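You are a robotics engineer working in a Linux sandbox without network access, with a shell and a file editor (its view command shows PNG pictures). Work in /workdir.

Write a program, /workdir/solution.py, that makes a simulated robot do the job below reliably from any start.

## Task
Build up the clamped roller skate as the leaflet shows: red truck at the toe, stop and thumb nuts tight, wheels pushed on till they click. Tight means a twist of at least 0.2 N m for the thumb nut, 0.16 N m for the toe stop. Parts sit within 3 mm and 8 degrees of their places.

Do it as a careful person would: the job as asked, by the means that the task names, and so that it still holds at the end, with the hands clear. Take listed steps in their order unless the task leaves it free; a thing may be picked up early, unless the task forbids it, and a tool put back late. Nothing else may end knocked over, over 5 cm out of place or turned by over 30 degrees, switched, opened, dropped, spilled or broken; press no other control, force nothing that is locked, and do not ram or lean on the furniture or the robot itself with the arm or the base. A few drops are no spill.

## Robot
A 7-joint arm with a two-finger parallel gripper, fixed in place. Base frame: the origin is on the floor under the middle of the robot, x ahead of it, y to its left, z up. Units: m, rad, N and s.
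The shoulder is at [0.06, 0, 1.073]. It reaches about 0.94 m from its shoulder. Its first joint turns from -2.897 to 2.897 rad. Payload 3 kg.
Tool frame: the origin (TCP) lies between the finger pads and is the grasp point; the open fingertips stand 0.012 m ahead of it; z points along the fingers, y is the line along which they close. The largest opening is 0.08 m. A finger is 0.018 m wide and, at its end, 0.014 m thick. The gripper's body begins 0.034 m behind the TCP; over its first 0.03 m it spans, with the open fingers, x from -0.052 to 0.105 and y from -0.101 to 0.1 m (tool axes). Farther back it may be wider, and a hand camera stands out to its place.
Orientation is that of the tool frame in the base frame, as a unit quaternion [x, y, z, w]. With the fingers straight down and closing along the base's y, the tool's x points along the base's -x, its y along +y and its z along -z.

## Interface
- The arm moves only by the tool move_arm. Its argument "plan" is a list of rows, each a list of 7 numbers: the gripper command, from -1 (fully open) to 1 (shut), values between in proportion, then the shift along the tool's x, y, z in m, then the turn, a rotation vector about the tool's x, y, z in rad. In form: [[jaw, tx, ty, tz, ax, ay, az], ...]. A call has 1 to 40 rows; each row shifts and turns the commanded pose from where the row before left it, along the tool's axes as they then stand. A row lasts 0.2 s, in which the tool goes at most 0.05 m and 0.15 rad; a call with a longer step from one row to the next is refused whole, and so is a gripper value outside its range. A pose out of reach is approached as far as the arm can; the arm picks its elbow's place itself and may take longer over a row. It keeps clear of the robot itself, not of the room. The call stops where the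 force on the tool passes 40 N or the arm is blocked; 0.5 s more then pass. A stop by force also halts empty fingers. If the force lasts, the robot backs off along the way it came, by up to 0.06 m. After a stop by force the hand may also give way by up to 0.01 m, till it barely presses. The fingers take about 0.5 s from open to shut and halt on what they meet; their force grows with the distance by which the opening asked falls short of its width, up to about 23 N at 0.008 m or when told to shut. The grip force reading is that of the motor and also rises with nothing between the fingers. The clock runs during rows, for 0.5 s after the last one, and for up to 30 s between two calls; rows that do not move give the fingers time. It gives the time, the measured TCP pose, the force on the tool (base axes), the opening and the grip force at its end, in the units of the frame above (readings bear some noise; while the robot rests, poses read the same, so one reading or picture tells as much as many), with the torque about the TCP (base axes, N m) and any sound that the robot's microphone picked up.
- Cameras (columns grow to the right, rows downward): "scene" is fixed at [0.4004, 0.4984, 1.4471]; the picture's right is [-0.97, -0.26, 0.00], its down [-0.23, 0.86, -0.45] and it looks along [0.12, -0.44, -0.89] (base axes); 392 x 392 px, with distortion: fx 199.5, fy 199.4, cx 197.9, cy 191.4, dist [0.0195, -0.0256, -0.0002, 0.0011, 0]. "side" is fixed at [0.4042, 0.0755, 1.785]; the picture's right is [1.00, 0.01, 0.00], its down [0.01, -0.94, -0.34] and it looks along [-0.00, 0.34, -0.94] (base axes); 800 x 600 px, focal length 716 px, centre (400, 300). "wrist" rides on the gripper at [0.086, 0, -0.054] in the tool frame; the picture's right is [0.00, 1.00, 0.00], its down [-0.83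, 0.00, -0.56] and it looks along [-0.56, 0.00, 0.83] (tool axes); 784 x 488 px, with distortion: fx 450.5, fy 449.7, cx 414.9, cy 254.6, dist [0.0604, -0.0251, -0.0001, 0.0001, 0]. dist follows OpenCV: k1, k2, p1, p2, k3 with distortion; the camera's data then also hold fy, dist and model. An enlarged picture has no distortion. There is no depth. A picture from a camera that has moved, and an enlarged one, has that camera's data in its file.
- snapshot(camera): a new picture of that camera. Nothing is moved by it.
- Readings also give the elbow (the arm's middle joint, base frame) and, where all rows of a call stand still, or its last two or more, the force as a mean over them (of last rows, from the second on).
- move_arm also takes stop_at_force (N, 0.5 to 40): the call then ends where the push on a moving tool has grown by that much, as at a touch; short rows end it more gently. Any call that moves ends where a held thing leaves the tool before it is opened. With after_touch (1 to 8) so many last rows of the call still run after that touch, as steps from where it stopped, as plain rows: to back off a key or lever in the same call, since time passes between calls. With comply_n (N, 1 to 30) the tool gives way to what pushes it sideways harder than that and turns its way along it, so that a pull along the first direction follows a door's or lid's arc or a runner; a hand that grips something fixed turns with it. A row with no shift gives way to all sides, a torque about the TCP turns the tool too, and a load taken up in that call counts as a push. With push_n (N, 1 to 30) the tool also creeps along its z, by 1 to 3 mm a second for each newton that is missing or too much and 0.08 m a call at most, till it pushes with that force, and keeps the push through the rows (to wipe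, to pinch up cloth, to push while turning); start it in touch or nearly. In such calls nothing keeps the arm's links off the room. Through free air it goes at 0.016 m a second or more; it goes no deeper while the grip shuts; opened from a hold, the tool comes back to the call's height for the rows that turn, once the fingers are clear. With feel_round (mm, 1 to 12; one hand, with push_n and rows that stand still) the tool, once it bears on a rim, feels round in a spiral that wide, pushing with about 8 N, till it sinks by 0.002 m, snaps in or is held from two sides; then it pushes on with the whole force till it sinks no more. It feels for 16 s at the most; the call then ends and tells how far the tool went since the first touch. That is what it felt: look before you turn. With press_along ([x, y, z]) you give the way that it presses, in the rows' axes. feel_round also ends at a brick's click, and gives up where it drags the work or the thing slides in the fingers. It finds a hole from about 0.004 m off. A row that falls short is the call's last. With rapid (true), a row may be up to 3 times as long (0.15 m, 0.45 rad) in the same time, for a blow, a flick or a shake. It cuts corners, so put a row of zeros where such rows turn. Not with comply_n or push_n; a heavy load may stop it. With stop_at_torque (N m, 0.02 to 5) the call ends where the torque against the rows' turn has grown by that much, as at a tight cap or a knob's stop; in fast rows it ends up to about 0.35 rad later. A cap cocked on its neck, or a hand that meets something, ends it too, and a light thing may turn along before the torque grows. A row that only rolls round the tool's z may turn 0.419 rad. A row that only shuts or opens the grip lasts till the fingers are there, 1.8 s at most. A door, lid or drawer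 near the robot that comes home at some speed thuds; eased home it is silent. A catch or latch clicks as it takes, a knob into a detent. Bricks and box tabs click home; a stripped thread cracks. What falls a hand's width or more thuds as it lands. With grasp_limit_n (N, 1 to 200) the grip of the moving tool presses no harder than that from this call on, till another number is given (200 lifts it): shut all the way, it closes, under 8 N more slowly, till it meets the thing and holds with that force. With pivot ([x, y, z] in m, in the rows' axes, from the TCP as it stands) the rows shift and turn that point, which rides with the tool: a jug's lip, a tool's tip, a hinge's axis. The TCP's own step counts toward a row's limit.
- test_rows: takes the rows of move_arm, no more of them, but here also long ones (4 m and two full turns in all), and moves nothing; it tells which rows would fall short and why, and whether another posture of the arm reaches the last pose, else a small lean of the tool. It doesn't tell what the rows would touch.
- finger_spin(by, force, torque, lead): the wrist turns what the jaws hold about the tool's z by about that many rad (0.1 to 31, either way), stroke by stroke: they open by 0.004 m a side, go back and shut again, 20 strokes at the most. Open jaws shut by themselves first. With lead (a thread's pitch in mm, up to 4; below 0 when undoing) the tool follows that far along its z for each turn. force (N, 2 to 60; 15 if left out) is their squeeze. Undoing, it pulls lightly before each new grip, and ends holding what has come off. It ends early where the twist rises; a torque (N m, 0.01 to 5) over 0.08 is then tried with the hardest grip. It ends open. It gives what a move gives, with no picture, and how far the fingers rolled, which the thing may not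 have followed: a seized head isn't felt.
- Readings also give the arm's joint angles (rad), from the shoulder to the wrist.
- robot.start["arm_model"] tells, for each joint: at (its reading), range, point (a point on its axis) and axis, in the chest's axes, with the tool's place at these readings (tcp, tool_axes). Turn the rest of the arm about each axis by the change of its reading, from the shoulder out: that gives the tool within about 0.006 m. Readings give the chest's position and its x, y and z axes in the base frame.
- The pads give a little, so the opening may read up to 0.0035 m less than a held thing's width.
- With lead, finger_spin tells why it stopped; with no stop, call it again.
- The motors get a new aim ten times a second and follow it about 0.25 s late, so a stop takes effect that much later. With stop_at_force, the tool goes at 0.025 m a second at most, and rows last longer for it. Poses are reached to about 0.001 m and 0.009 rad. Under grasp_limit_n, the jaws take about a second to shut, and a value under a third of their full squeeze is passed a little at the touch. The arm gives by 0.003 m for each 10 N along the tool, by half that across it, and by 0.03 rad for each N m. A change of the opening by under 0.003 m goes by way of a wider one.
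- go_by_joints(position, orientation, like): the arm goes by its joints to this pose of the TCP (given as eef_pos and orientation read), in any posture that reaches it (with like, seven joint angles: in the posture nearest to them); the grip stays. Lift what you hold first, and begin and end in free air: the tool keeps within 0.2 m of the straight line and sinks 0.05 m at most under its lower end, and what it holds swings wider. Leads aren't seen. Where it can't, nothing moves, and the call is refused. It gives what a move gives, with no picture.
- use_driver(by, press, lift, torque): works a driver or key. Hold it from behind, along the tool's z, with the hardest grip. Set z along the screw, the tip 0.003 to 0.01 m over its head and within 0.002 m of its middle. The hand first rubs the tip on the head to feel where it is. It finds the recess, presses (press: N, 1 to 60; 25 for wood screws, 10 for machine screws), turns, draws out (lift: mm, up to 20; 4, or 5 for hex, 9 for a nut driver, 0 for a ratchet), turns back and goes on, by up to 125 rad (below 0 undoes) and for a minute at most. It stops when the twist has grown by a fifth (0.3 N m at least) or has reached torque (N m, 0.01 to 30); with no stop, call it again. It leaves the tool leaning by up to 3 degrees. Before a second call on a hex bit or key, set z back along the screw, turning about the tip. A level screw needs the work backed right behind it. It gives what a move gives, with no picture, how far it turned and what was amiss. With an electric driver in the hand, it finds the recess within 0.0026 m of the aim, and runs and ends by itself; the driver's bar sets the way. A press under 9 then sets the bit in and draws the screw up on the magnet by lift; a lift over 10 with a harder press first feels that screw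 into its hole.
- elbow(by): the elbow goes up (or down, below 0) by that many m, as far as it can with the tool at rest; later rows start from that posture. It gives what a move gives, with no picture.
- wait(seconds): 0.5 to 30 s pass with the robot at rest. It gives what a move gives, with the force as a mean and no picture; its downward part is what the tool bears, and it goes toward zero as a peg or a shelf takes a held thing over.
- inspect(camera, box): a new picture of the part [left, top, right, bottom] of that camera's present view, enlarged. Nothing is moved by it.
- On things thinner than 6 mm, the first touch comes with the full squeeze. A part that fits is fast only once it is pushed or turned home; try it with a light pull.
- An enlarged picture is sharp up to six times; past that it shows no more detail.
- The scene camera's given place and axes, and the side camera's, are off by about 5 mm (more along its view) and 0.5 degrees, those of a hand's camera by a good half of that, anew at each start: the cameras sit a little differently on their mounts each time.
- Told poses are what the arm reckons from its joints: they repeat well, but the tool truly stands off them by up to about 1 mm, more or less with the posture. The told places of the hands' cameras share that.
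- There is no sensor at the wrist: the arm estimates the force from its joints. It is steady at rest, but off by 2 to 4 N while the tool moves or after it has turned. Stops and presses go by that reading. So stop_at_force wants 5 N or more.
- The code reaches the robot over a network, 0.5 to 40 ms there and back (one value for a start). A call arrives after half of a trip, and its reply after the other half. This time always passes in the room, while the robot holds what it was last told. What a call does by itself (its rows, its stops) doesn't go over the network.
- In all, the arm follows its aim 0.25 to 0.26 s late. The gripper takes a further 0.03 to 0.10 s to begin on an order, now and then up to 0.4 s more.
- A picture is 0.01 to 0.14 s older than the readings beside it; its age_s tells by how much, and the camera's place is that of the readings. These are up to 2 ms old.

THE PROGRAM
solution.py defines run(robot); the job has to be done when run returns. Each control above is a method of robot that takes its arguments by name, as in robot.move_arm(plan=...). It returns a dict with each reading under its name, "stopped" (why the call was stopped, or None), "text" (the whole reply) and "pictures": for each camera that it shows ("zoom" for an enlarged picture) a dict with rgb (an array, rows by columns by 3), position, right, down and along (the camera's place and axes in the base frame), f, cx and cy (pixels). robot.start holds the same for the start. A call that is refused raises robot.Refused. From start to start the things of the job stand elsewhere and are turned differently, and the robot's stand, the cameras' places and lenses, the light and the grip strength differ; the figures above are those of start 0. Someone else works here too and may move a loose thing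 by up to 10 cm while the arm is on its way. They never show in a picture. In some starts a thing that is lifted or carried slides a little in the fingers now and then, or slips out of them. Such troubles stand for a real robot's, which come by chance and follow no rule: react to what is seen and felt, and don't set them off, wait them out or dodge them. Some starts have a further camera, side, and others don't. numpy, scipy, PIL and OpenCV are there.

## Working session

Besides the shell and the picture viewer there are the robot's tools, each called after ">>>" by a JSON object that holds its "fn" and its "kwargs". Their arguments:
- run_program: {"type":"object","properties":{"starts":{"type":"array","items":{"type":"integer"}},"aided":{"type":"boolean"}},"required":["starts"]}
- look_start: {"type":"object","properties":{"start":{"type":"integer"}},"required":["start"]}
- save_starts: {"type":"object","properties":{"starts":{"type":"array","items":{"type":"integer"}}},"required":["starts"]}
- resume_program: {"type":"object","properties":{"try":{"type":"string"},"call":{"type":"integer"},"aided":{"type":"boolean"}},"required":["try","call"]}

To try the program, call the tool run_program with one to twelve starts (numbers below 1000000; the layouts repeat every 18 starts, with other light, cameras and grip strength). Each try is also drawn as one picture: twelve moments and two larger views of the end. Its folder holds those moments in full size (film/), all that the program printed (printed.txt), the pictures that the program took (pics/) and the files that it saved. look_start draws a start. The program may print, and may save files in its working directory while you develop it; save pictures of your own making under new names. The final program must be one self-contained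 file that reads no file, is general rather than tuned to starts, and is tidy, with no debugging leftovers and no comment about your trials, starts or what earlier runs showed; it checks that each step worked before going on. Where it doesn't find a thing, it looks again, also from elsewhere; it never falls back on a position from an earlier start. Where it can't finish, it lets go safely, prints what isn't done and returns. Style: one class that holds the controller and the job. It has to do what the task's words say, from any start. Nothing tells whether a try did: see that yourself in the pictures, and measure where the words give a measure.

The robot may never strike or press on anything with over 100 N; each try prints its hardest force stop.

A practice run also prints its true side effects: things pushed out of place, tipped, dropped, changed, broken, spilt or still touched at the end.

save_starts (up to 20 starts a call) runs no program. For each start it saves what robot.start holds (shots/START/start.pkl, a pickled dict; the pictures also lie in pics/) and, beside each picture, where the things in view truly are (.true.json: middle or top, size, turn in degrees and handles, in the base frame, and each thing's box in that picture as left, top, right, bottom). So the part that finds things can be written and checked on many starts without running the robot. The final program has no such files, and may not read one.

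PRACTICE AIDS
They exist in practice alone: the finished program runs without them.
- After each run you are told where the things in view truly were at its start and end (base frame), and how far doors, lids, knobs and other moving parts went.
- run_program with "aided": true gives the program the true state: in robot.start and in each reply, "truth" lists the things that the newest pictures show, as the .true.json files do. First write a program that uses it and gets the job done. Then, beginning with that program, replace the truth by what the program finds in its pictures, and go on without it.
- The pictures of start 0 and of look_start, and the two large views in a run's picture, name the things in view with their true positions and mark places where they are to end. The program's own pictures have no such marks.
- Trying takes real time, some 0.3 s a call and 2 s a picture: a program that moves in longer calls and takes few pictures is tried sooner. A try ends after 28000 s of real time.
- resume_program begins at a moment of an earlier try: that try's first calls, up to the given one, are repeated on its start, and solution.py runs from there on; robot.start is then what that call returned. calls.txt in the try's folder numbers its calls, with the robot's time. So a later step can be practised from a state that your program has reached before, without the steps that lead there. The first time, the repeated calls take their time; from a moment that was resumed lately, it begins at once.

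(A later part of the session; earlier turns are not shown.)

>>> {"fn": "run_program", "kwargs": {"starts": [9010,9011,9013,9014,9015,10800,10801,10802]}}

```text
start 9010: the program ran to its end; ended at 2012 s after 875 calls; force stops 0; side effects: none; picture: runs/033_start9010/film.png
truly, at the start (base frame, m): cushion washer middle [0.463, 0.416, 0.76], turned -49.0 degrees; blue barrel cushion middle [0.391, 0.494, 0.754], turned -73.0 degrees; silver skate truck middle [0.535, 0.469, 0.762], turned -64.0 degrees; yellow cone cushion middle [0.49, 0.329, 0.746], turned 178.0 degrees; cushion washer middle [0.427, 0.458, 0.76], turned -49.0 degrees; cushion washer middle [0.732, 0.147, 0.76], turned -41.0 degrees; blue barrel cushion middle [0.773, -0.001, 0.754], turned 151.0 degrees; red skate truck middle [0.774, 0.312, 0.754], turned -81.0 degrees; yellow cone cushion middle [0.456, 0.278, 0.746], turned -128.0 degrees; cushion washer middle [0.773, 0.111, 0.76], turned -41.0 degrees; thumb nut middle [0.359, 0.463, 0.756], turned 141.0 degrees; skate wheel middle [0.291, 0.392, 0.776], turned 41.0 degrees; skate wheel middle [0.343, 0.332, 0.776], turned 41.0 degrees; thumb nut middle [0.734, 0.075, 0.756], turned -126.0 degrees; skate wheel middle [0.647, 0.027, 0.776], turned 49.0 degrees; skate wheel middle [0.707, -0.026, 0.776], turned 49.0 degrees
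truly, at the end (base frame, m): cushion washer middle [0.561, 0.239, 0.882], turned -51.0 degrees; blue barrel cushion middle [0.628, 0.306, 0.89], turned -72.0 degrees; silver skate truck middle [0.55, 0.227, 0.9], turned 134.0 degrees; yellow cone cushion middle [0.627, 0.305, 0.909], turned -128.0 degrees; cushion washer middle [0.562, 0.239, 0.918], turned -48.0 degrees; cushion washer middle [0.628, 0.306, 0.882], turned -37.0 degrees; blue barrel cushion middle [0.562, 0.239, 0.89], turned 143.0 degrees; red skate truck middle [0.64, 0.317, 0.9], turned -45.0 degrees; yellow cone cushion middle [0.562, 0.239, 0.909], turned -90.0 degrees; cushion washer middle [0.627, 0.305, 0.918], turned -87.0 degrees; thumb nut middle [0.561, 0.239, 0.928], turned 124.0 degrees; skate wheel middle [0.503, 0.26, 0.914], turned -136.0 degrees; skate wheel middle [0.609, 0.364, 0.914], turned 45.0 degrees; thumb nut middle [0.628, 0.305, 0.928], turned -139.0 degrees; skate wheel middle [0.686, 0.286, 0.914], turned 44.0 degrees; skate wheel middle [0.58, 0.18, 0.914], turned -136.0 degrees
silver truck at the heel: test drop
yellow cushion at the heel: test drop
washer at the toe: test drop
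washer at the heel: test drop
wheel on the silver truck: test drop
The skate is built up.

start 9011: the program ran to its end; ended at 2413 s after 977 calls; force stops 0; side effects: none; picture: runs/033_start9011/film.png
truly, at the start (base frame, m): cushion washer middle [0.668, 0.119, 0.76], turned -87.0 degrees; blue barrel cushion middle [0.537, -0.152, 0.75], turned -74.0 degrees; silver skate truck middle [0.74, 0.056, 0.754], turned -130.0 degrees; yellow cone cushion middle [0.555, 0.038, 0.746], turned -178.0 degrees; cushion washer middle [0.665, 0.174, 0.76], turned -87.0 degrees; cushion washer middle [0.638, -0.228, 0.76], turned -90.0 degrees; blue barrel cushion middle [0.704, -0.327, 0.754], turned -113.0 degrees; red skate truck middle [0.729, -0.161, 0.754], turned -89.0 degrees; yellow cone cushion middle [0.517, -0.394, 0.746], turned 19.0 degrees; cushion washer middle [0.638, -0.283, 0.76], turned -90.0 degrees; thumb nut middle [0.614, 0.186, 0.756], turned -159.0 degrees; skate wheel middle [0.518, 0.207, 0.776], turned 3.0 degrees; skate wheel middle [0.521, 0.127, 0.776], turned 3.0 degrees; thumb nut middle [0.562, -0.45, 0.748], turned 78.0 degrees; skate wheel middle [0.492, -0.243, 0.776], turned 0.0 degrees; skate wheel middle [0.492, -0.323, 0.776], turned 0.0 degrees
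truly, at the end (base frame, m): cushion washer middle [0.659, -0.078, 0.918], turned -114.0 degrees; blue barrel cushion middle [0.66, -0.077, 0.89], turned -48.0 degrees; silver skate truck middle [0.55, -0.078, 0.9], turned 90.0 degrees; yellow cone cushion middle [0.659, -0.077, 0.909], turned 121.0 degrees; cushion washer middle [0.566, -0.078, 0.918], turned -86.0 degrees; cushion washer middle [0.66, -0.077, 0.882], turned -99.0 degrees; blue barrel cushion middle [0.566, -0.078, 0.89], turned -113.0 degrees; red skate truck middle [0.676, -0.078, 0.9], turned -91.0 degrees; yellow cone cushion middle [0.567, -0.078, 0.909], turned -98.0 degrees; cushion washer middle [0.566, -0.078, 0.882], turned -79.0 degrees; thumb nut middle [0.66, -0.078, 0.928], turned -26.0 degrees; skate wheel middle [0.539, -0.022, 0.914], turned 0.0 degrees; skate wheel middle [0.538, -0.133, 0.914], turned 180.0 degrees; thumb nut middle [0.566, -0.078, 0.928], turned 54.0 degrees; skate wheel middle [0.686, -0.133, 0.914], turned -1.0 degrees; skate wheel middle [0.689, -0.022, 0.914], turned -1.0 degrees
yellow cushion at the heel: test drop
yellow cushion at the heel: no grip on the yellow cushion was found
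thumb nut at the toe: test drop
thumb nut at the heel: test drop
wheel on the red truck: test drop
The skate is built up.

start 9013: the program ran to its end; ended at 3169 s after 1475 calls; force stops 0; side effects: skate wheel11 on the floor; skate wheel01 was dropped, not set down; skate truck0 was dropped, not set down; skate truck1 was dropped, not set down; skate wheel11 was dropped, not set down; picture: runs/033_start9013/film.png
truly, at the start (base frame, m): cushion washer middle [0.331, 0.555, 0.76], turned -40.0 degrees; blue barrel cushion middle [0.217, 0.563, 0.754], turned 174.0 degrees; silver skate truck middle [0.338, 0.649, 0.771], turned -40.0 degrees; yellow cone cushion middle [0.106, 0.623, 0.746], turned 33.0 degrees; cushion washer middle [0.289, 0.59, 0.76], turned -40.0 degrees; cushion washer middle [0.491, 0.323, 0.76], turned -45.0 degrees; blue barrel cushion middle [0.673, 0.302, 0.752], turned 19.0 degrees; red skate truck middle [0.625, 0.398, 0.757], turned 90.0 degrees; yellow cone cushion middle [0.508, 0.369, 0.754], turned 12.0 degrees; cushion washer middle [0.53, 0.284, 0.76], turned -45.0 degrees; thumb nut middle [0.187, 0.598, 0.756], turned 127.0 degrees; skate wheel middle [0.164, 0.504, 0.776], turned 50.0 degrees; skate wheel middle [0.226, 0.453, 0.776], turned 50.0 degrees; thumb nut middle [0.578, 0.175, 0.748], turned 61.0 degrees; skate wheel middle [0.398, 0.208, 0.776], turned 45.0 degrees; skate wheel middle [0.455, 0.152, 0.776], turned 45.0 degrees
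truly, at the end (base frame, m): cushion washer middle [0.416, 0.447, 0.882], turned -37.0 degrees; blue barrel cushion middle [0.416, 0.447, 0.89], turned 171.0 degrees; silver skate truck middle [0.338, 0.369, 0.9], turned 134.0 degrees; yellow cone cushion middle [0.35, 0.38, 0.909], turned 98.0 degrees; cushion washer middle [0.415, 0.447, 0.918], turned -88.0 degrees; cushion washer middle [0.349, 0.38, 0.882], turned 113.0 degrees; blue barrel cushion middle [0.349, 0.38, 0.89], turned 6.0 degrees; red skate truck middle [0.427, 0.459, 0.9], turned -46.0 degrees; yellow cone cushion middle [0.415, 0.447, 0.909], turned -48.0 degrees; cushion washer middle [0.35, 0.381, 0.918], turned -50.0 degrees; thumb nut middle [0.416, 0.447, 0.928], turned 114.0 degrees; skate wheel middle [0.368, 0.321, 0.914], turned -136.0 degrees; skate wheel middle [0.397, 0.506, 0.914], turned 44.0 degrees; thumb nut middle [0.349, 0.38, 0.928], turned 20.0 degrees; skate wheel middle [0.474, 0.426, 0.914], turned 42.0 degrees; skate wheel middle [-0.444, -0.312, 0.028], turned -22.0 degrees
toe stop: test drop
washer at the toe: stopped in row 7: the held thing left the tool; the commanded pose is now the measured one
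washer at the heel: stopped in row 12: the held thing left the tool; the commanded pose is now the measured one
red truck at the toe: stopped in row 18: the held thing left the tool; the commanded pose is now the measured one
red truck at the toe: the grip missed the red truck
red truck at the toe: test drop
silver truck at the heel: test drop
yellow cushion at the heel: test drop
thumb nut at the heel: test drop
thumb nut at the heel: the thumb nut is not tight: it turns too hard, or the strokes slip, at about 0.28 N m
wheel on the red truck: test drop
wheel on the silver truck: test drop
wheel on the silver truck: no wheel was found
wheel on the silver truck: no wheel was found
wheel on the silver truck: no wheel was found
wheel on the silver truck: the wheel is no longer where it was
wheel on the silver truck: the wheel is no longer where it was
wheel on the silver truck: the wheel is no longer where it was
wheel on the silver truck: the wheel is no longer where it was
wheel on the silver truck: the wheel is no longer where it was
Not done: wheel on the silver truck

start 9014: the program ran to its end; ended at 738 s after 314 calls; force stops 0; side effects: none; picture: runs/033_start9014/film.png
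truly, at the start (base frame, m): cushion washer middle [0.654, 0.063, 0.76], turned -87.0 degrees; blue barrel cushion middle [0.771, -0.165, 0.746], turned -171.0 degrees; silver skate truck middle [0.767, 0.003, 0.754], turned -175.0 degrees; yellow cone cushion middle [0.429, -0.05, 0.746], turned -50.0 degrees; cushion washer middle [0.652, 0.118, 0.76], turned -87.0 degrees; cushion washer middle [0.629, -0.273, 0.76], turned -90.0 degrees; blue barrel cushion middle [0.431, -0.17, 0.746], turned 98.0 degrees; red skate truck middle [0.705, -0.328, 0.771], turned -90.0 degrees; yellow cone cushion middle [0.779, -0.45, 0.746], turned 84.0 degrees; cushion washer middle [0.629, -0.328, 0.76], turned -90.0 degrees; thumb nut middle [0.585, 0.171, 0.756], turned -87.0 degrees; skate wheel middle [0.504, 0.152, 0.776], turned 3.0 degrees; skate wheel middle [0.508, 0.072, 0.776], turned 3.0 degrees; thumb nut middle [0.484, -0.487, 0.748], turned -91.0 degrees; skate wheel middle [0.483, -0.288, 0.776], turned 0.0 degrees; skate wheel middle [0.483, -0.368, 0.776], turned 0.0 degrees
truly, at the end (base frame, m): cushion washer middle [0.654, 0.063, 0.76], turned -87.0 degrees; blue barrel cushion middle [0.771, -0.165, 0.746], turned -171.0 degrees; silver skate truck middle [0.767, 0.003, 0.754], turned -175.0 degrees; yellow cone cushion middle [0.429, -0.05, 0.746], turned -50.0 degrees; cushion washer middle [0.652, 0.118, 0.76], turned -87.0 degrees; cushion washer middle [0.629, -0.273, 0.76], turned -90.0 degrees; blue barrel cushion middle [0.431, -0.17, 0.746], turned 98.0 degrees; red skate truck middle [0.705, -0.328, 0.771], turned -90.0 degrees; yellow cone cushion middle [0.779, -0.45, 0.746], turned 84.0 degrees; cushion washer middle [0.629, -0.328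, 0.76], turned -90.0 degrees; thumb nut middle [0.585, 0.171, 0.756], turned -87.0 degrees; skate wheel middle [0.504, 0.152, 0.776], turned 3.0 degrees; skate wheel middle [0.508, 0.072, 0.776], turned 3.0 degrees; thumb nut middle [0.484, -0.487, 0.748], turned -91.0 degrees; skate wheel middle [0.483, -0.288, 0.776], turned 0.0 degrees; skate wheel middle [0.483, -0.368, 0.776], turned 0.0 degrees
toe stop: the toe stop is no longer where it was
toe stop: the toe stop is no longer where it was
toe stop: the toe stop is no longer where it was
toe stop: the toe stop is no longer where it was
toe stop: the toe stop is no longer where it was
toe stop: the toe stop is no longer where it was
toe stop: the toe stop is no longer where it was
toe stop: the toe stop is no longer where it was
Not done: toe stop, washer at the toe, washer at the heel, blue cushion at the toe, blue cushion at the heel, red truck at the toe, silver truck at the heel, yellow cushion at the toe, yellow cushion at the heel, washer at the toe, washer at the heel, thumb nut at the toe, thumb nut at the heel, wheel on the red truck, wheel on the red truck, wheel on the silver truck, wheel on the silver truck

start 9015: the program ran to its end; ended at 1397 s after 576 calls; force stops 0; side effects: none; picture: runs/033_start9015/film.png
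truly, at the start (base frame, m): cushion washer middle [0.585, 0.206, 0.76], turned -42.0 degrees; blue barrel cushion middle [0.386, 0.267, 0.746], turned 63.0 degrees; silver skate truck middle [0.744, 0.239, 0.754], turned 127.0 degrees; yellow cone cushion middle [0.807, 0.176, 0.746], turned 114.0 degrees; cushion washer middle [0.545, 0.243, 0.76], turned -42.0 degrees; cushion washer middle [0.773, -0.031, 0.76], turned -48.0 degrees; blue barrel cushion middle [0.491, 0.015, 0.746], turned -55.0 degrees; red skate truck middle [0.867, -0.021, 0.771], turned -48.0 degrees; yellow cone cushion middle [0.83, 0.132, 0.746], turned -170.0 degrees; cushion washer middle [0.81, -0.072, 0.76], turned -48.0 degrees; thumb nut middle [0.48, 0.249, 0.756], turned -36.0 degrees; skate wheel middle [0.417, 0.161, 0.776], turned 48.0 degrees; skate wheel middle [0.476, 0.108, 0.776], turned 48.0 degrees; thumb nut middle [0.861, -0.224, 0.748], turned -55.0 degrees; skate wheel middle [0.675, -0.14, 0.776], turned 42.0 degrees; skate wheel middle [0.729, -0.2, 0.776], turned 42.0 degrees
truly, at the end (base frame, m): cushion washer middle [0.632, 0.027, 0.882], turned -44.0 degrees; blue barrel cushion middle [0.632, 0.026, 0.89], turned 69.0 degrees; silver skate truck middle [0.744, 0.239, 0.754], turned 127.0 degrees; yellow cone cushion middle [0.462, 0.207, 0.754], turned 19.0 degrees; cushion washer middle [0.545, 0.243, 0.76], turned -42.0 degrees; cushion washer middle [0.698, 0.093, 0.882], turned -46.0 degrees; blue barrel cushion middle [0.699, 0.093, 0.89], turned -56.0 degrees; red skate truck middle [0.927, -0.003, 0.764], turned 175.0 degrees; yellow cone cushion middle [0.531, 0.166, 0.754], turned -159.0 degrees; cushion washer middle [0.81, -0.072, 0.76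], turned -48.0 degrees; thumb nut middle [0.48, 0.249, 0.756], turned -36.0 degrees; skate wheel middle [0.417, 0.161, 0.776], turned 48.0 degrees; skate wheel middle [0.476, 0.108, 0.776], turned 48.0 degrees; thumb nut middle [0.861, -0.224, 0.748], turned -55.0 degrees; skate wheel middle [0.675, -0.14, 0.776], turned 42.0 degrees; skate wheel middle [0.729, -0.2, 0.776], turned 42.0 degrees
looking round: test drop
washer at the toe: test drop
red truck at the toe: test drop
red truck at the toe: no grip on the red truck was found
red truck at the toe: no grip on the red truck was found
red truck at the toe: no grip on the red truck was found
red truck at the toe: no grip on the red truck was found
red truck at the toe: no grip on the red truck was found
red truck at the toe: no grip on the red truck was found
red truck at the toe: no grip on the red truck was found
Not done: red truck at the toe, silver truck at the heel, yellow cushion at the toe, yellow cushion at the heel, washer at the toe, washer at the heel, thumb nut at the toe, thumb nut at the heel, wheel on the red truck, wheel on the red truck, wheel on the silver truck, wheel on the silver truck

start 10800: the program ran to its end; ended at 2705 s after 1240 calls; force stops 0; side effects: skate wheel00 on the floor; picture: runs/033_start10800/film.png
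truly, at the start (base frame, m): cushion washer middle [0.4, 0.502, 0.76], turned -45.0 degrees; silver skate truck middle [0.485, 0.531, 0.757], turned 54.0 degrees; yellow cone cushion middle [0.439, 0.668, 0.752], turned -169.0 degrees; cushion washer middle [0.361, 0.541, 0.76], turned -45.0 degrees; cushion washer middle [0.638, 0.304, 0.76], turned -60.0 degrees; blue barrel cushion middle [0.698, 0.381, 0.752], turned -86.0 degrees; red skate truck middle [0.731, 0.295, 0.771], turned -60.0 degrees; yellow cone cushion middle [0.394, 0.217, 0.746], turned -32.0 degrees; cushion washer middle [0.666, 0.257, 0.76], turned -60.0 degrees; thumb nut middle [0.182, 0.555, 0.748], turned -36.0 degrees; skate wheel middle [0.23, 0.466, 0.776], turned 45.0 degrees; skate wheel middle [0.286, 0.409, 0.776], turned 45.0 degrees; thumb nut middle [0.621, 0.114, 0.753], turned 31.0 degrees; skate wheel middle [0.519, 0.218, 0.776], turned 30.0 degrees; skate wheel middle [0.56, 0.149, 0.776], turned 30.0 degrees; toe stop middle [0.676, 0.131, 0.76], turned 36.0 degrees
truly, at the end (base frame, m): cushion washer middle [0.521, 0.412, 0.882], turned -51.0 degrees; blue barrel cushion middle [0.455, 0.344, 0.89], turned 158.0 degrees; silver skate truck middle [0.444, 0.333, 0.9], turned 133.0 degrees; yellow cone cushion middle [0.456, 0.346, 0.909], turned -165.0 degrees; cushion washer middle [0.521, 0.412, 0.918], turned 1.0 degrees; cushion washer middle [0.455, 0.345, 0.882], turned -53.0 degrees; blue barrel cushion middle [0.521, 0.412, 0.89], turned 146.0 degrees; red skate truck middle [0.534, 0.423, 0.9], turned -46.0 degrees; yellow cone cushion middle [0.521, 0.411, 0.909], turned -34.0 degrees; cushion washer middle [0.456, 0.345, 0.918], turned -142.0 degrees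; thumb nut middle [0.455, 0.345, 0.928], turned -75.0 degrees; skate wheel middle [-1.406, 2.869, 0.028], turned 74.0 degrees; skate wheel middle [0.503, 0.471, 0.914], turned 44.0 degrees; thumb nut middle [0.522, 0.412, 0.928], turned 44.0 degrees; skate wheel middle [0.58, 0.391, 0.914], turned -136.0 degrees; skate wheel middle [0.473, 0.285, 0.914], turned -137.0 degrees
washer at the toe: test drop
blue cushion at the toe: test drop
silver truck at the heel: the silver truck has slid in the fingers
washer at the heel: test drop
thumb nut at the heel: test drop
thumb nut at the heel: the thumb nut is no longer where it was
thumb nut at the heel: the thumb nut is no longer where it was
thumb nut at the heel: the thumb nut is no longer where it was
wheel on the red truck: test drop
wheel on the silver truck: test drop
wheel on the silver truck: no wheel was found
wheel on the silver truck: no wheel was found
wheel on the silver truck: no wheel was found
wheel on the silver truck: the wheel is no longer where it was
wheel on the silver truck: no wheel was found
wheel on the silver truck: no wheel was found
wheel on the silver truck: no wheel was found
Not done: wheel on the silver truck

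start 10801: the program ran to its end; ended at 2785 s after 1260 calls; force stops 0; side effects: none; picture: runs/033_start10801/film.png
truly, at the start (base frame, m): cushion washer middle [0.638, 0.172, 0.76], turned -90.0 degrees; blue barrel cushion middle [0.624, 0.103, 0.746], turned 29.0 degrees; silver skate truck middle [0.707, 0.152, 0.758], turned -178.0 degrees; yellow cone cushion middle [0.746, 0.223, 0.754], turned -148.0 degrees; cushion washer middle [0.638, 0.227, 0.76], turned -90.0 degrees; cushion washer middle [0.638, -0.128, 0.76], turned -90.0 degrees; blue barrel cushion middle [0.556, -0.307, 0.746], turned -82.0 degrees; red skate truck middle [0.728, -0.075, 0.754], turned -109.0 degrees; yellow cone cushion middle [0.496, 0.093, 0.751], turned -70.0 degrees; cushion washer middle [0.638, -0.183, 0.76], turned -90.0 degrees; thumb nut middle [0.594, 0.351, 0.748], turned 147.0 degrees; skate wheel middle [0.492, 0.267, 0.776], turned 0.0 degrees; skate wheel middle [0.492, 0.187, 0.776], turned 0.0 degrees; thumb nut middle [0.573, -0.238, 0.756], turned -90.0 degrees; skate wheel middle [0.492, -0.143, 0.776], turned 0.0 degrees; skate wheel middle [0.492, -0.223, 0.776], turned 0.0 degrees
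truly, at the end (base frame, m): cushion washer middle [0.566, 0.022, 0.882], turned -110.0 degrees; blue barrel cushion middle [0.66, 0.023, 0.89], turned 27.0 degrees; silver skate truck middle [0.55, 0.022, 0.9], turned 89.0 degrees; yellow cone cushion middle [0.659, 0.022, 0.909], turned -37.0 degrees; cushion washer middle [0.659, 0.022, 0.918], turned -32.0 degrees; cushion washer middle [0.66, 0.022, 0.882], turned -89.0 degrees; blue barrel cushion middle [0.565, 0.022, 0.89], turned 84.0 degrees; red skate truck middle [0.676, 0.022, 0.9], turned -90.0 degrees; yellow cone cushion middle [0.566, 0.021, 0.909], turned 158.0 degrees; cushion washer middle [0.567, 0.022, 0.918], turned -64.0 degrees; thumb nut middle [0.566, 0.022, 0.928], turned 139.0 degrees; skate wheel middle [0.54, 0.077, 0.914], turned -1.0 degrees; skate wheel middle [0.687, 0.077, 0.914], turned 1.0 degrees; thumb nut middle [0.66, 0.022, 0.928], turned -114.0 degrees; skate wheel middle [0.687, -0.034, 0.914], turned -180.0 degrees; skate wheel middle [0.537, -0.034, 0.914], turned 179.0 degrees
washer at the heel: test drop
blue cushion at the heel: test drop
red truck at the toe: stopped in row 8: the held thing left the tool; the commanded pose is now the measured one
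red truck at the toe: test drop
red truck at the toe: the grip missed the red truck
red truck at the toe: the grip missed the red truck
red truck at the toe: stopped in row 2: the held thing left the tool; the commanded pose is now the measured one
red truck at the toe: the grip missed the red truck
yellow cushion at the toe: the yellow cushion does not go on
yellow cushion at the toe: test drop
yellow cushion at the heel: stopped in row 11: the held thing left the tool; the commanded pose is now the measured one
washer at the toe: test drop
The skate is built up.

start 10802: the program ran to its end; ended at 2234 s after 1023 calls; force stops 0; side effects: none; picture: runs/033_start10802/film.png
truly, at the start (base frame, m): cushion washer middle [0.212, 0.713, 0.76], turned -36.0 degrees; blue barrel cushion middle [0.32, 0.651, 0.754], turned -150.0 degrees; silver skate truck middle [0.321, 0.747, 0.754], turned 19.0 degrees; yellow cone cushion middle [0.145, 0.481, 0.746], turned -113.0 degrees; cushion washer middle [0.168, 0.745, 0.76], turned -36.0 degrees; cushion washer middle [0.453, 0.46, 0.76], turned -50.0 degrees; blue barrel cushion middle [0.364, 0.46, 0.746], turned -74.0 degrees; red skate truck middle [0.531, 0.57, 0.758], turned 4.0 degrees; yellow cone cushion middle [0.555, 0.295, 0.746], turned -150.0 degrees; cushion washer middle [0.489, 0.418, 0.76], turned -50.0 degrees; thumb nut middle [0.151, 0.687, 0.756], turned 38.0 degrees; skate wheel middle [0.05, 0.649, 0.776], turned 54.0 degrees; skate wheel middle [0.115, 0.603, 0.776], turned 54.0 degrees; thumb nut middle [0.508, 0.304, 0.753], turned 33.0 degrees; skate wheel middle [0.351, 0.355, 0.776], turned 40.0 degrees; skate wheel middle [0.402, 0.293, 0.776], turned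 40.0 degrees
truly, at the end (base frame, m): cushion washer middle [0.279, 0.522, 0.882], turned -38.0 degrees; blue barrel cushion middle [0.279, 0.522, 0.89], turned 158.0 degrees; silver skate truck middle [0.267, 0.51, 0.9], turned 134.0 degrees; yellow cone cushion middle [0.344, 0.588, 0.909], turned -120.0 degrees; cushion washer middle [0.279, 0.522, 0.918], turned 8.0 degrees; cushion washer middle [0.345, 0.589, 0.882], turned -14.0 degrees; blue barrel cushion middle [0.345, 0.588, 0.89], turned -26.0 degrees; red skate truck middle [0.357, 0.6, 0.9], turned -46.0 degrees; yellow cone cushion middle [0.279, 0.522, 0.909], turned 155.0 degrees; cushion washer middle [0.345, 0.588, 0.918], turned -109.0 degrees; thumb nut middle [0.345, 0.588, 0.928], turned 18.0 degrees; skate wheel middle [0.297, 0.463, 0.914], turned -136.0 degrees; skate wheel middle [0.326, 0.648, 0.914], turned 44.0 degrees; thumb nut middle [0.279, 0.522, 0.928], turned 16.0 degrees; skate wheel middle [0.403, 0.568, 0.914], turned -135.0 degrees; skate wheel middle [0.161, 0.104, 0.073], turned 67.0 degrees
blue cushion at the toe: test drop
wheel on the silver truck: test drop
wheel on the silver truck: the wheel is no longer where it was
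wheel on the silver truck: the wheel is no longer where it was
wheel on the silver truck: the wheel is no longer where it was
wheel on the silver truck: the wheel is no longer where it was
wheel on the silver truck: the wheel is no longer where it was
wheel on the silver truck: the wheel is no longer where it was
wheel on the silver truck: the wheel is no longer where it was
wheel on the silver truck: the wheel is no longer where it was
Not done: wheel on the silver truck
```

```bash
cd /workdir; ls runs/033_start9014 | head -80; cat runs/033_start9014/log.txt | head -120
```

```text
001_locate.jpg
001_locate.pkl
002_check.jpg
002_check.pkl
003_locate.jpg
003_locate.pkl
004_check.jpg
004_check.pkl
005_locate.jpg
005_locate.pkl
006_pregrasp.jpg
006_pregrasp.pkl
007_check.jpg
007_check.pkl
008_locate.jpg
008_locate.pkl
009_check.jpg
009_check.pkl
010_locate.jpg
010_locate.pkl
011_check.jpg
011_check.pkl
012_locate.jpg
012_locate.pkl
013_pregrasp.jpg
013_pregrasp.pkl
014_check.jpg
014_check.pkl
015_locate.jpg
015_locate.pkl
016_check.jpg
016_check.pkl
017_locate.jpg
017_locate.pkl
calls.txt
film
film.png
first.pkl
log.txt
pics
printed.txt
solution.py
state126.pkl
state161.pkl
state198.pkl
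state240.pkl
state277.pkl
state45.pkl
state49.pkl
state84.pkl
  survey 17+0 in 29 calls; low: whee[-101, 200, -99]0.52 whee[-107, 279, -97]0.51 toe [37, -323, -115]0.50 blue[-179, -43, -124]0.52 blue[159, -34, -127]0.50 wash[42, 195, -112]0.57 wash[18, -144, -105]0.48
== 0 toe stop call 45 t=97 cpu=60
  001 locate STOP s0.26 c0.87 d[4.  1.  2.4] r1
!! #49 the toe stop is no longer where it was
== 0 toe stop call 49 t=125 cpu=61
  002 check STOP s0.08 c0.00 d[ 0.1 -0.   0.2] r[-0.2 -0.9  0.2]
  survey 17+0 in 27 calls; low: toe [38, -322, -114]0.43 blue[-179, -43, -125]0.52 wash[18, -145, -105]0.57
  003 locate STOP s0.25 c0.86 d[0.1 3.7 3.4] r9
!! #84 the toe stop is no longer where it was
== 0 toe stop call 84 t=216 cpu=100
  004 check STOP s0.11 c0.00 d[0.3 0.1 0.7] r[-0.2 -0.9 -0. ]
  survey 17+0 in 29 calls; low: whee[-106, 280, -97]0.51 thum[-25, 298, -119]0.51 toe [38, -322, -114]0.32 blue[158, -36, -124]0.51 wash[257, 448, -114]0.58
  005 locate STOP s0.34 c0.88 d[1.1 1.8 2.9] r10
  pick toe stop at [  39. -324. -111.] t0 c0.0 lean 0/0 [316, 0, 0, 0, 8, 0]
  006 pregrasp STOP s0.19 c0.00 d[0.5 0.6 0. ] r[0. 0. 0.]
!! #125 the toe stop is no longer where it was
== 0 toe stop call 126 t=335 cpu=147
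  007 check STOP s0.09 c0.00 d[ 0.1 -0.2 13.5] r[ 0.8 -0.2 -0.5]
  survey 17+0 in 27 calls; low: wash[41, 245, -114]0.57 blue[-179, -43, -125]0.52 blue[157, -39, -125]0.48
  008 locate STOP s0.27 c0.86 d[2.8 2.2 3.5] r9
!! #161 the toe stop is no longer where it was
== 0 toe stop call 161 t=407 cpu=168
  009 check STOP s0.08 c0.00 d[ 0.1 -0.2  0. ] r[-0.6 -0.7  0.4]
  survey 17+0 in 29 calls; low: wash[42, 245, -115]0.57 wash[44, 190, -114]0.57 toe [45, -328, -121]0.47 blue[-179, -42, -127]0.51 blue[156, -37, -122]0.49
  010 locate STOP s0.25 c0.86 d[-3.5  6.3 13. ] r21
!! #198 the toe stop is no longer where it was
== 0 toe stop call 198 t=499 cpu=207
  011 check STOP s0.09 c0.00 d[-0.1 -0.2  7.1] r[0.  0.5 0.2]
  survey 17+0 in 29 calls; low: thum[-128, -355, -124]0.52 toe [38, -322, -114]0.30
  012 locate STOP s0.30 c0.87 d[ 1.8 -1.1  2.9] r10
  pick toe stop at [  39. -324. -111.] t3 c0.0 lean 3/0 [15, 0, 0, 0, 7, 0]
  013 pregrasp STOP s0.19 c0.00 d[ 0.9  0.2 -0.4] r[0. 0. 0.]
!! #239 the toe stop is no longer where it was
== 0 toe stop call 240 t=593 cpu=228
  014 check STOP s0.12 c0.00 d[-0.2 -0.3  9.6] r[ 0.  -0.2 -0.3]
  survey 17+0 in 29 calls; low: toe [38, -322, -115]0.51 thum[-128, -356, -124]0.50 blue[-179, -42, -126]0.51
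  015 locate STOP s0.27 c0.90 d[5.9 0.1 5.9] r50
!! #277 the toe stop is no longer where it was
== 0 toe stop call 277 t=664 cpu=245
  016 check STOP s0.09 c0.00 d[0.1 0.4 5.2] r[ 0.3  1.6 -0.2]
  survey 17+0 in 29 calls; low: thum[-128, -356, -124]0.52 wash[44, 191, -114]0.56 toe [38, -322, -114]0.39 blue[-179, -42, -126]0.52
  017 locate STOP s0.26 c0.86 d[ 4.3 -0.4  2.2] r9
!! #314 the toe stop is no longer where it was
end call 314 t=738 cpu=265
```

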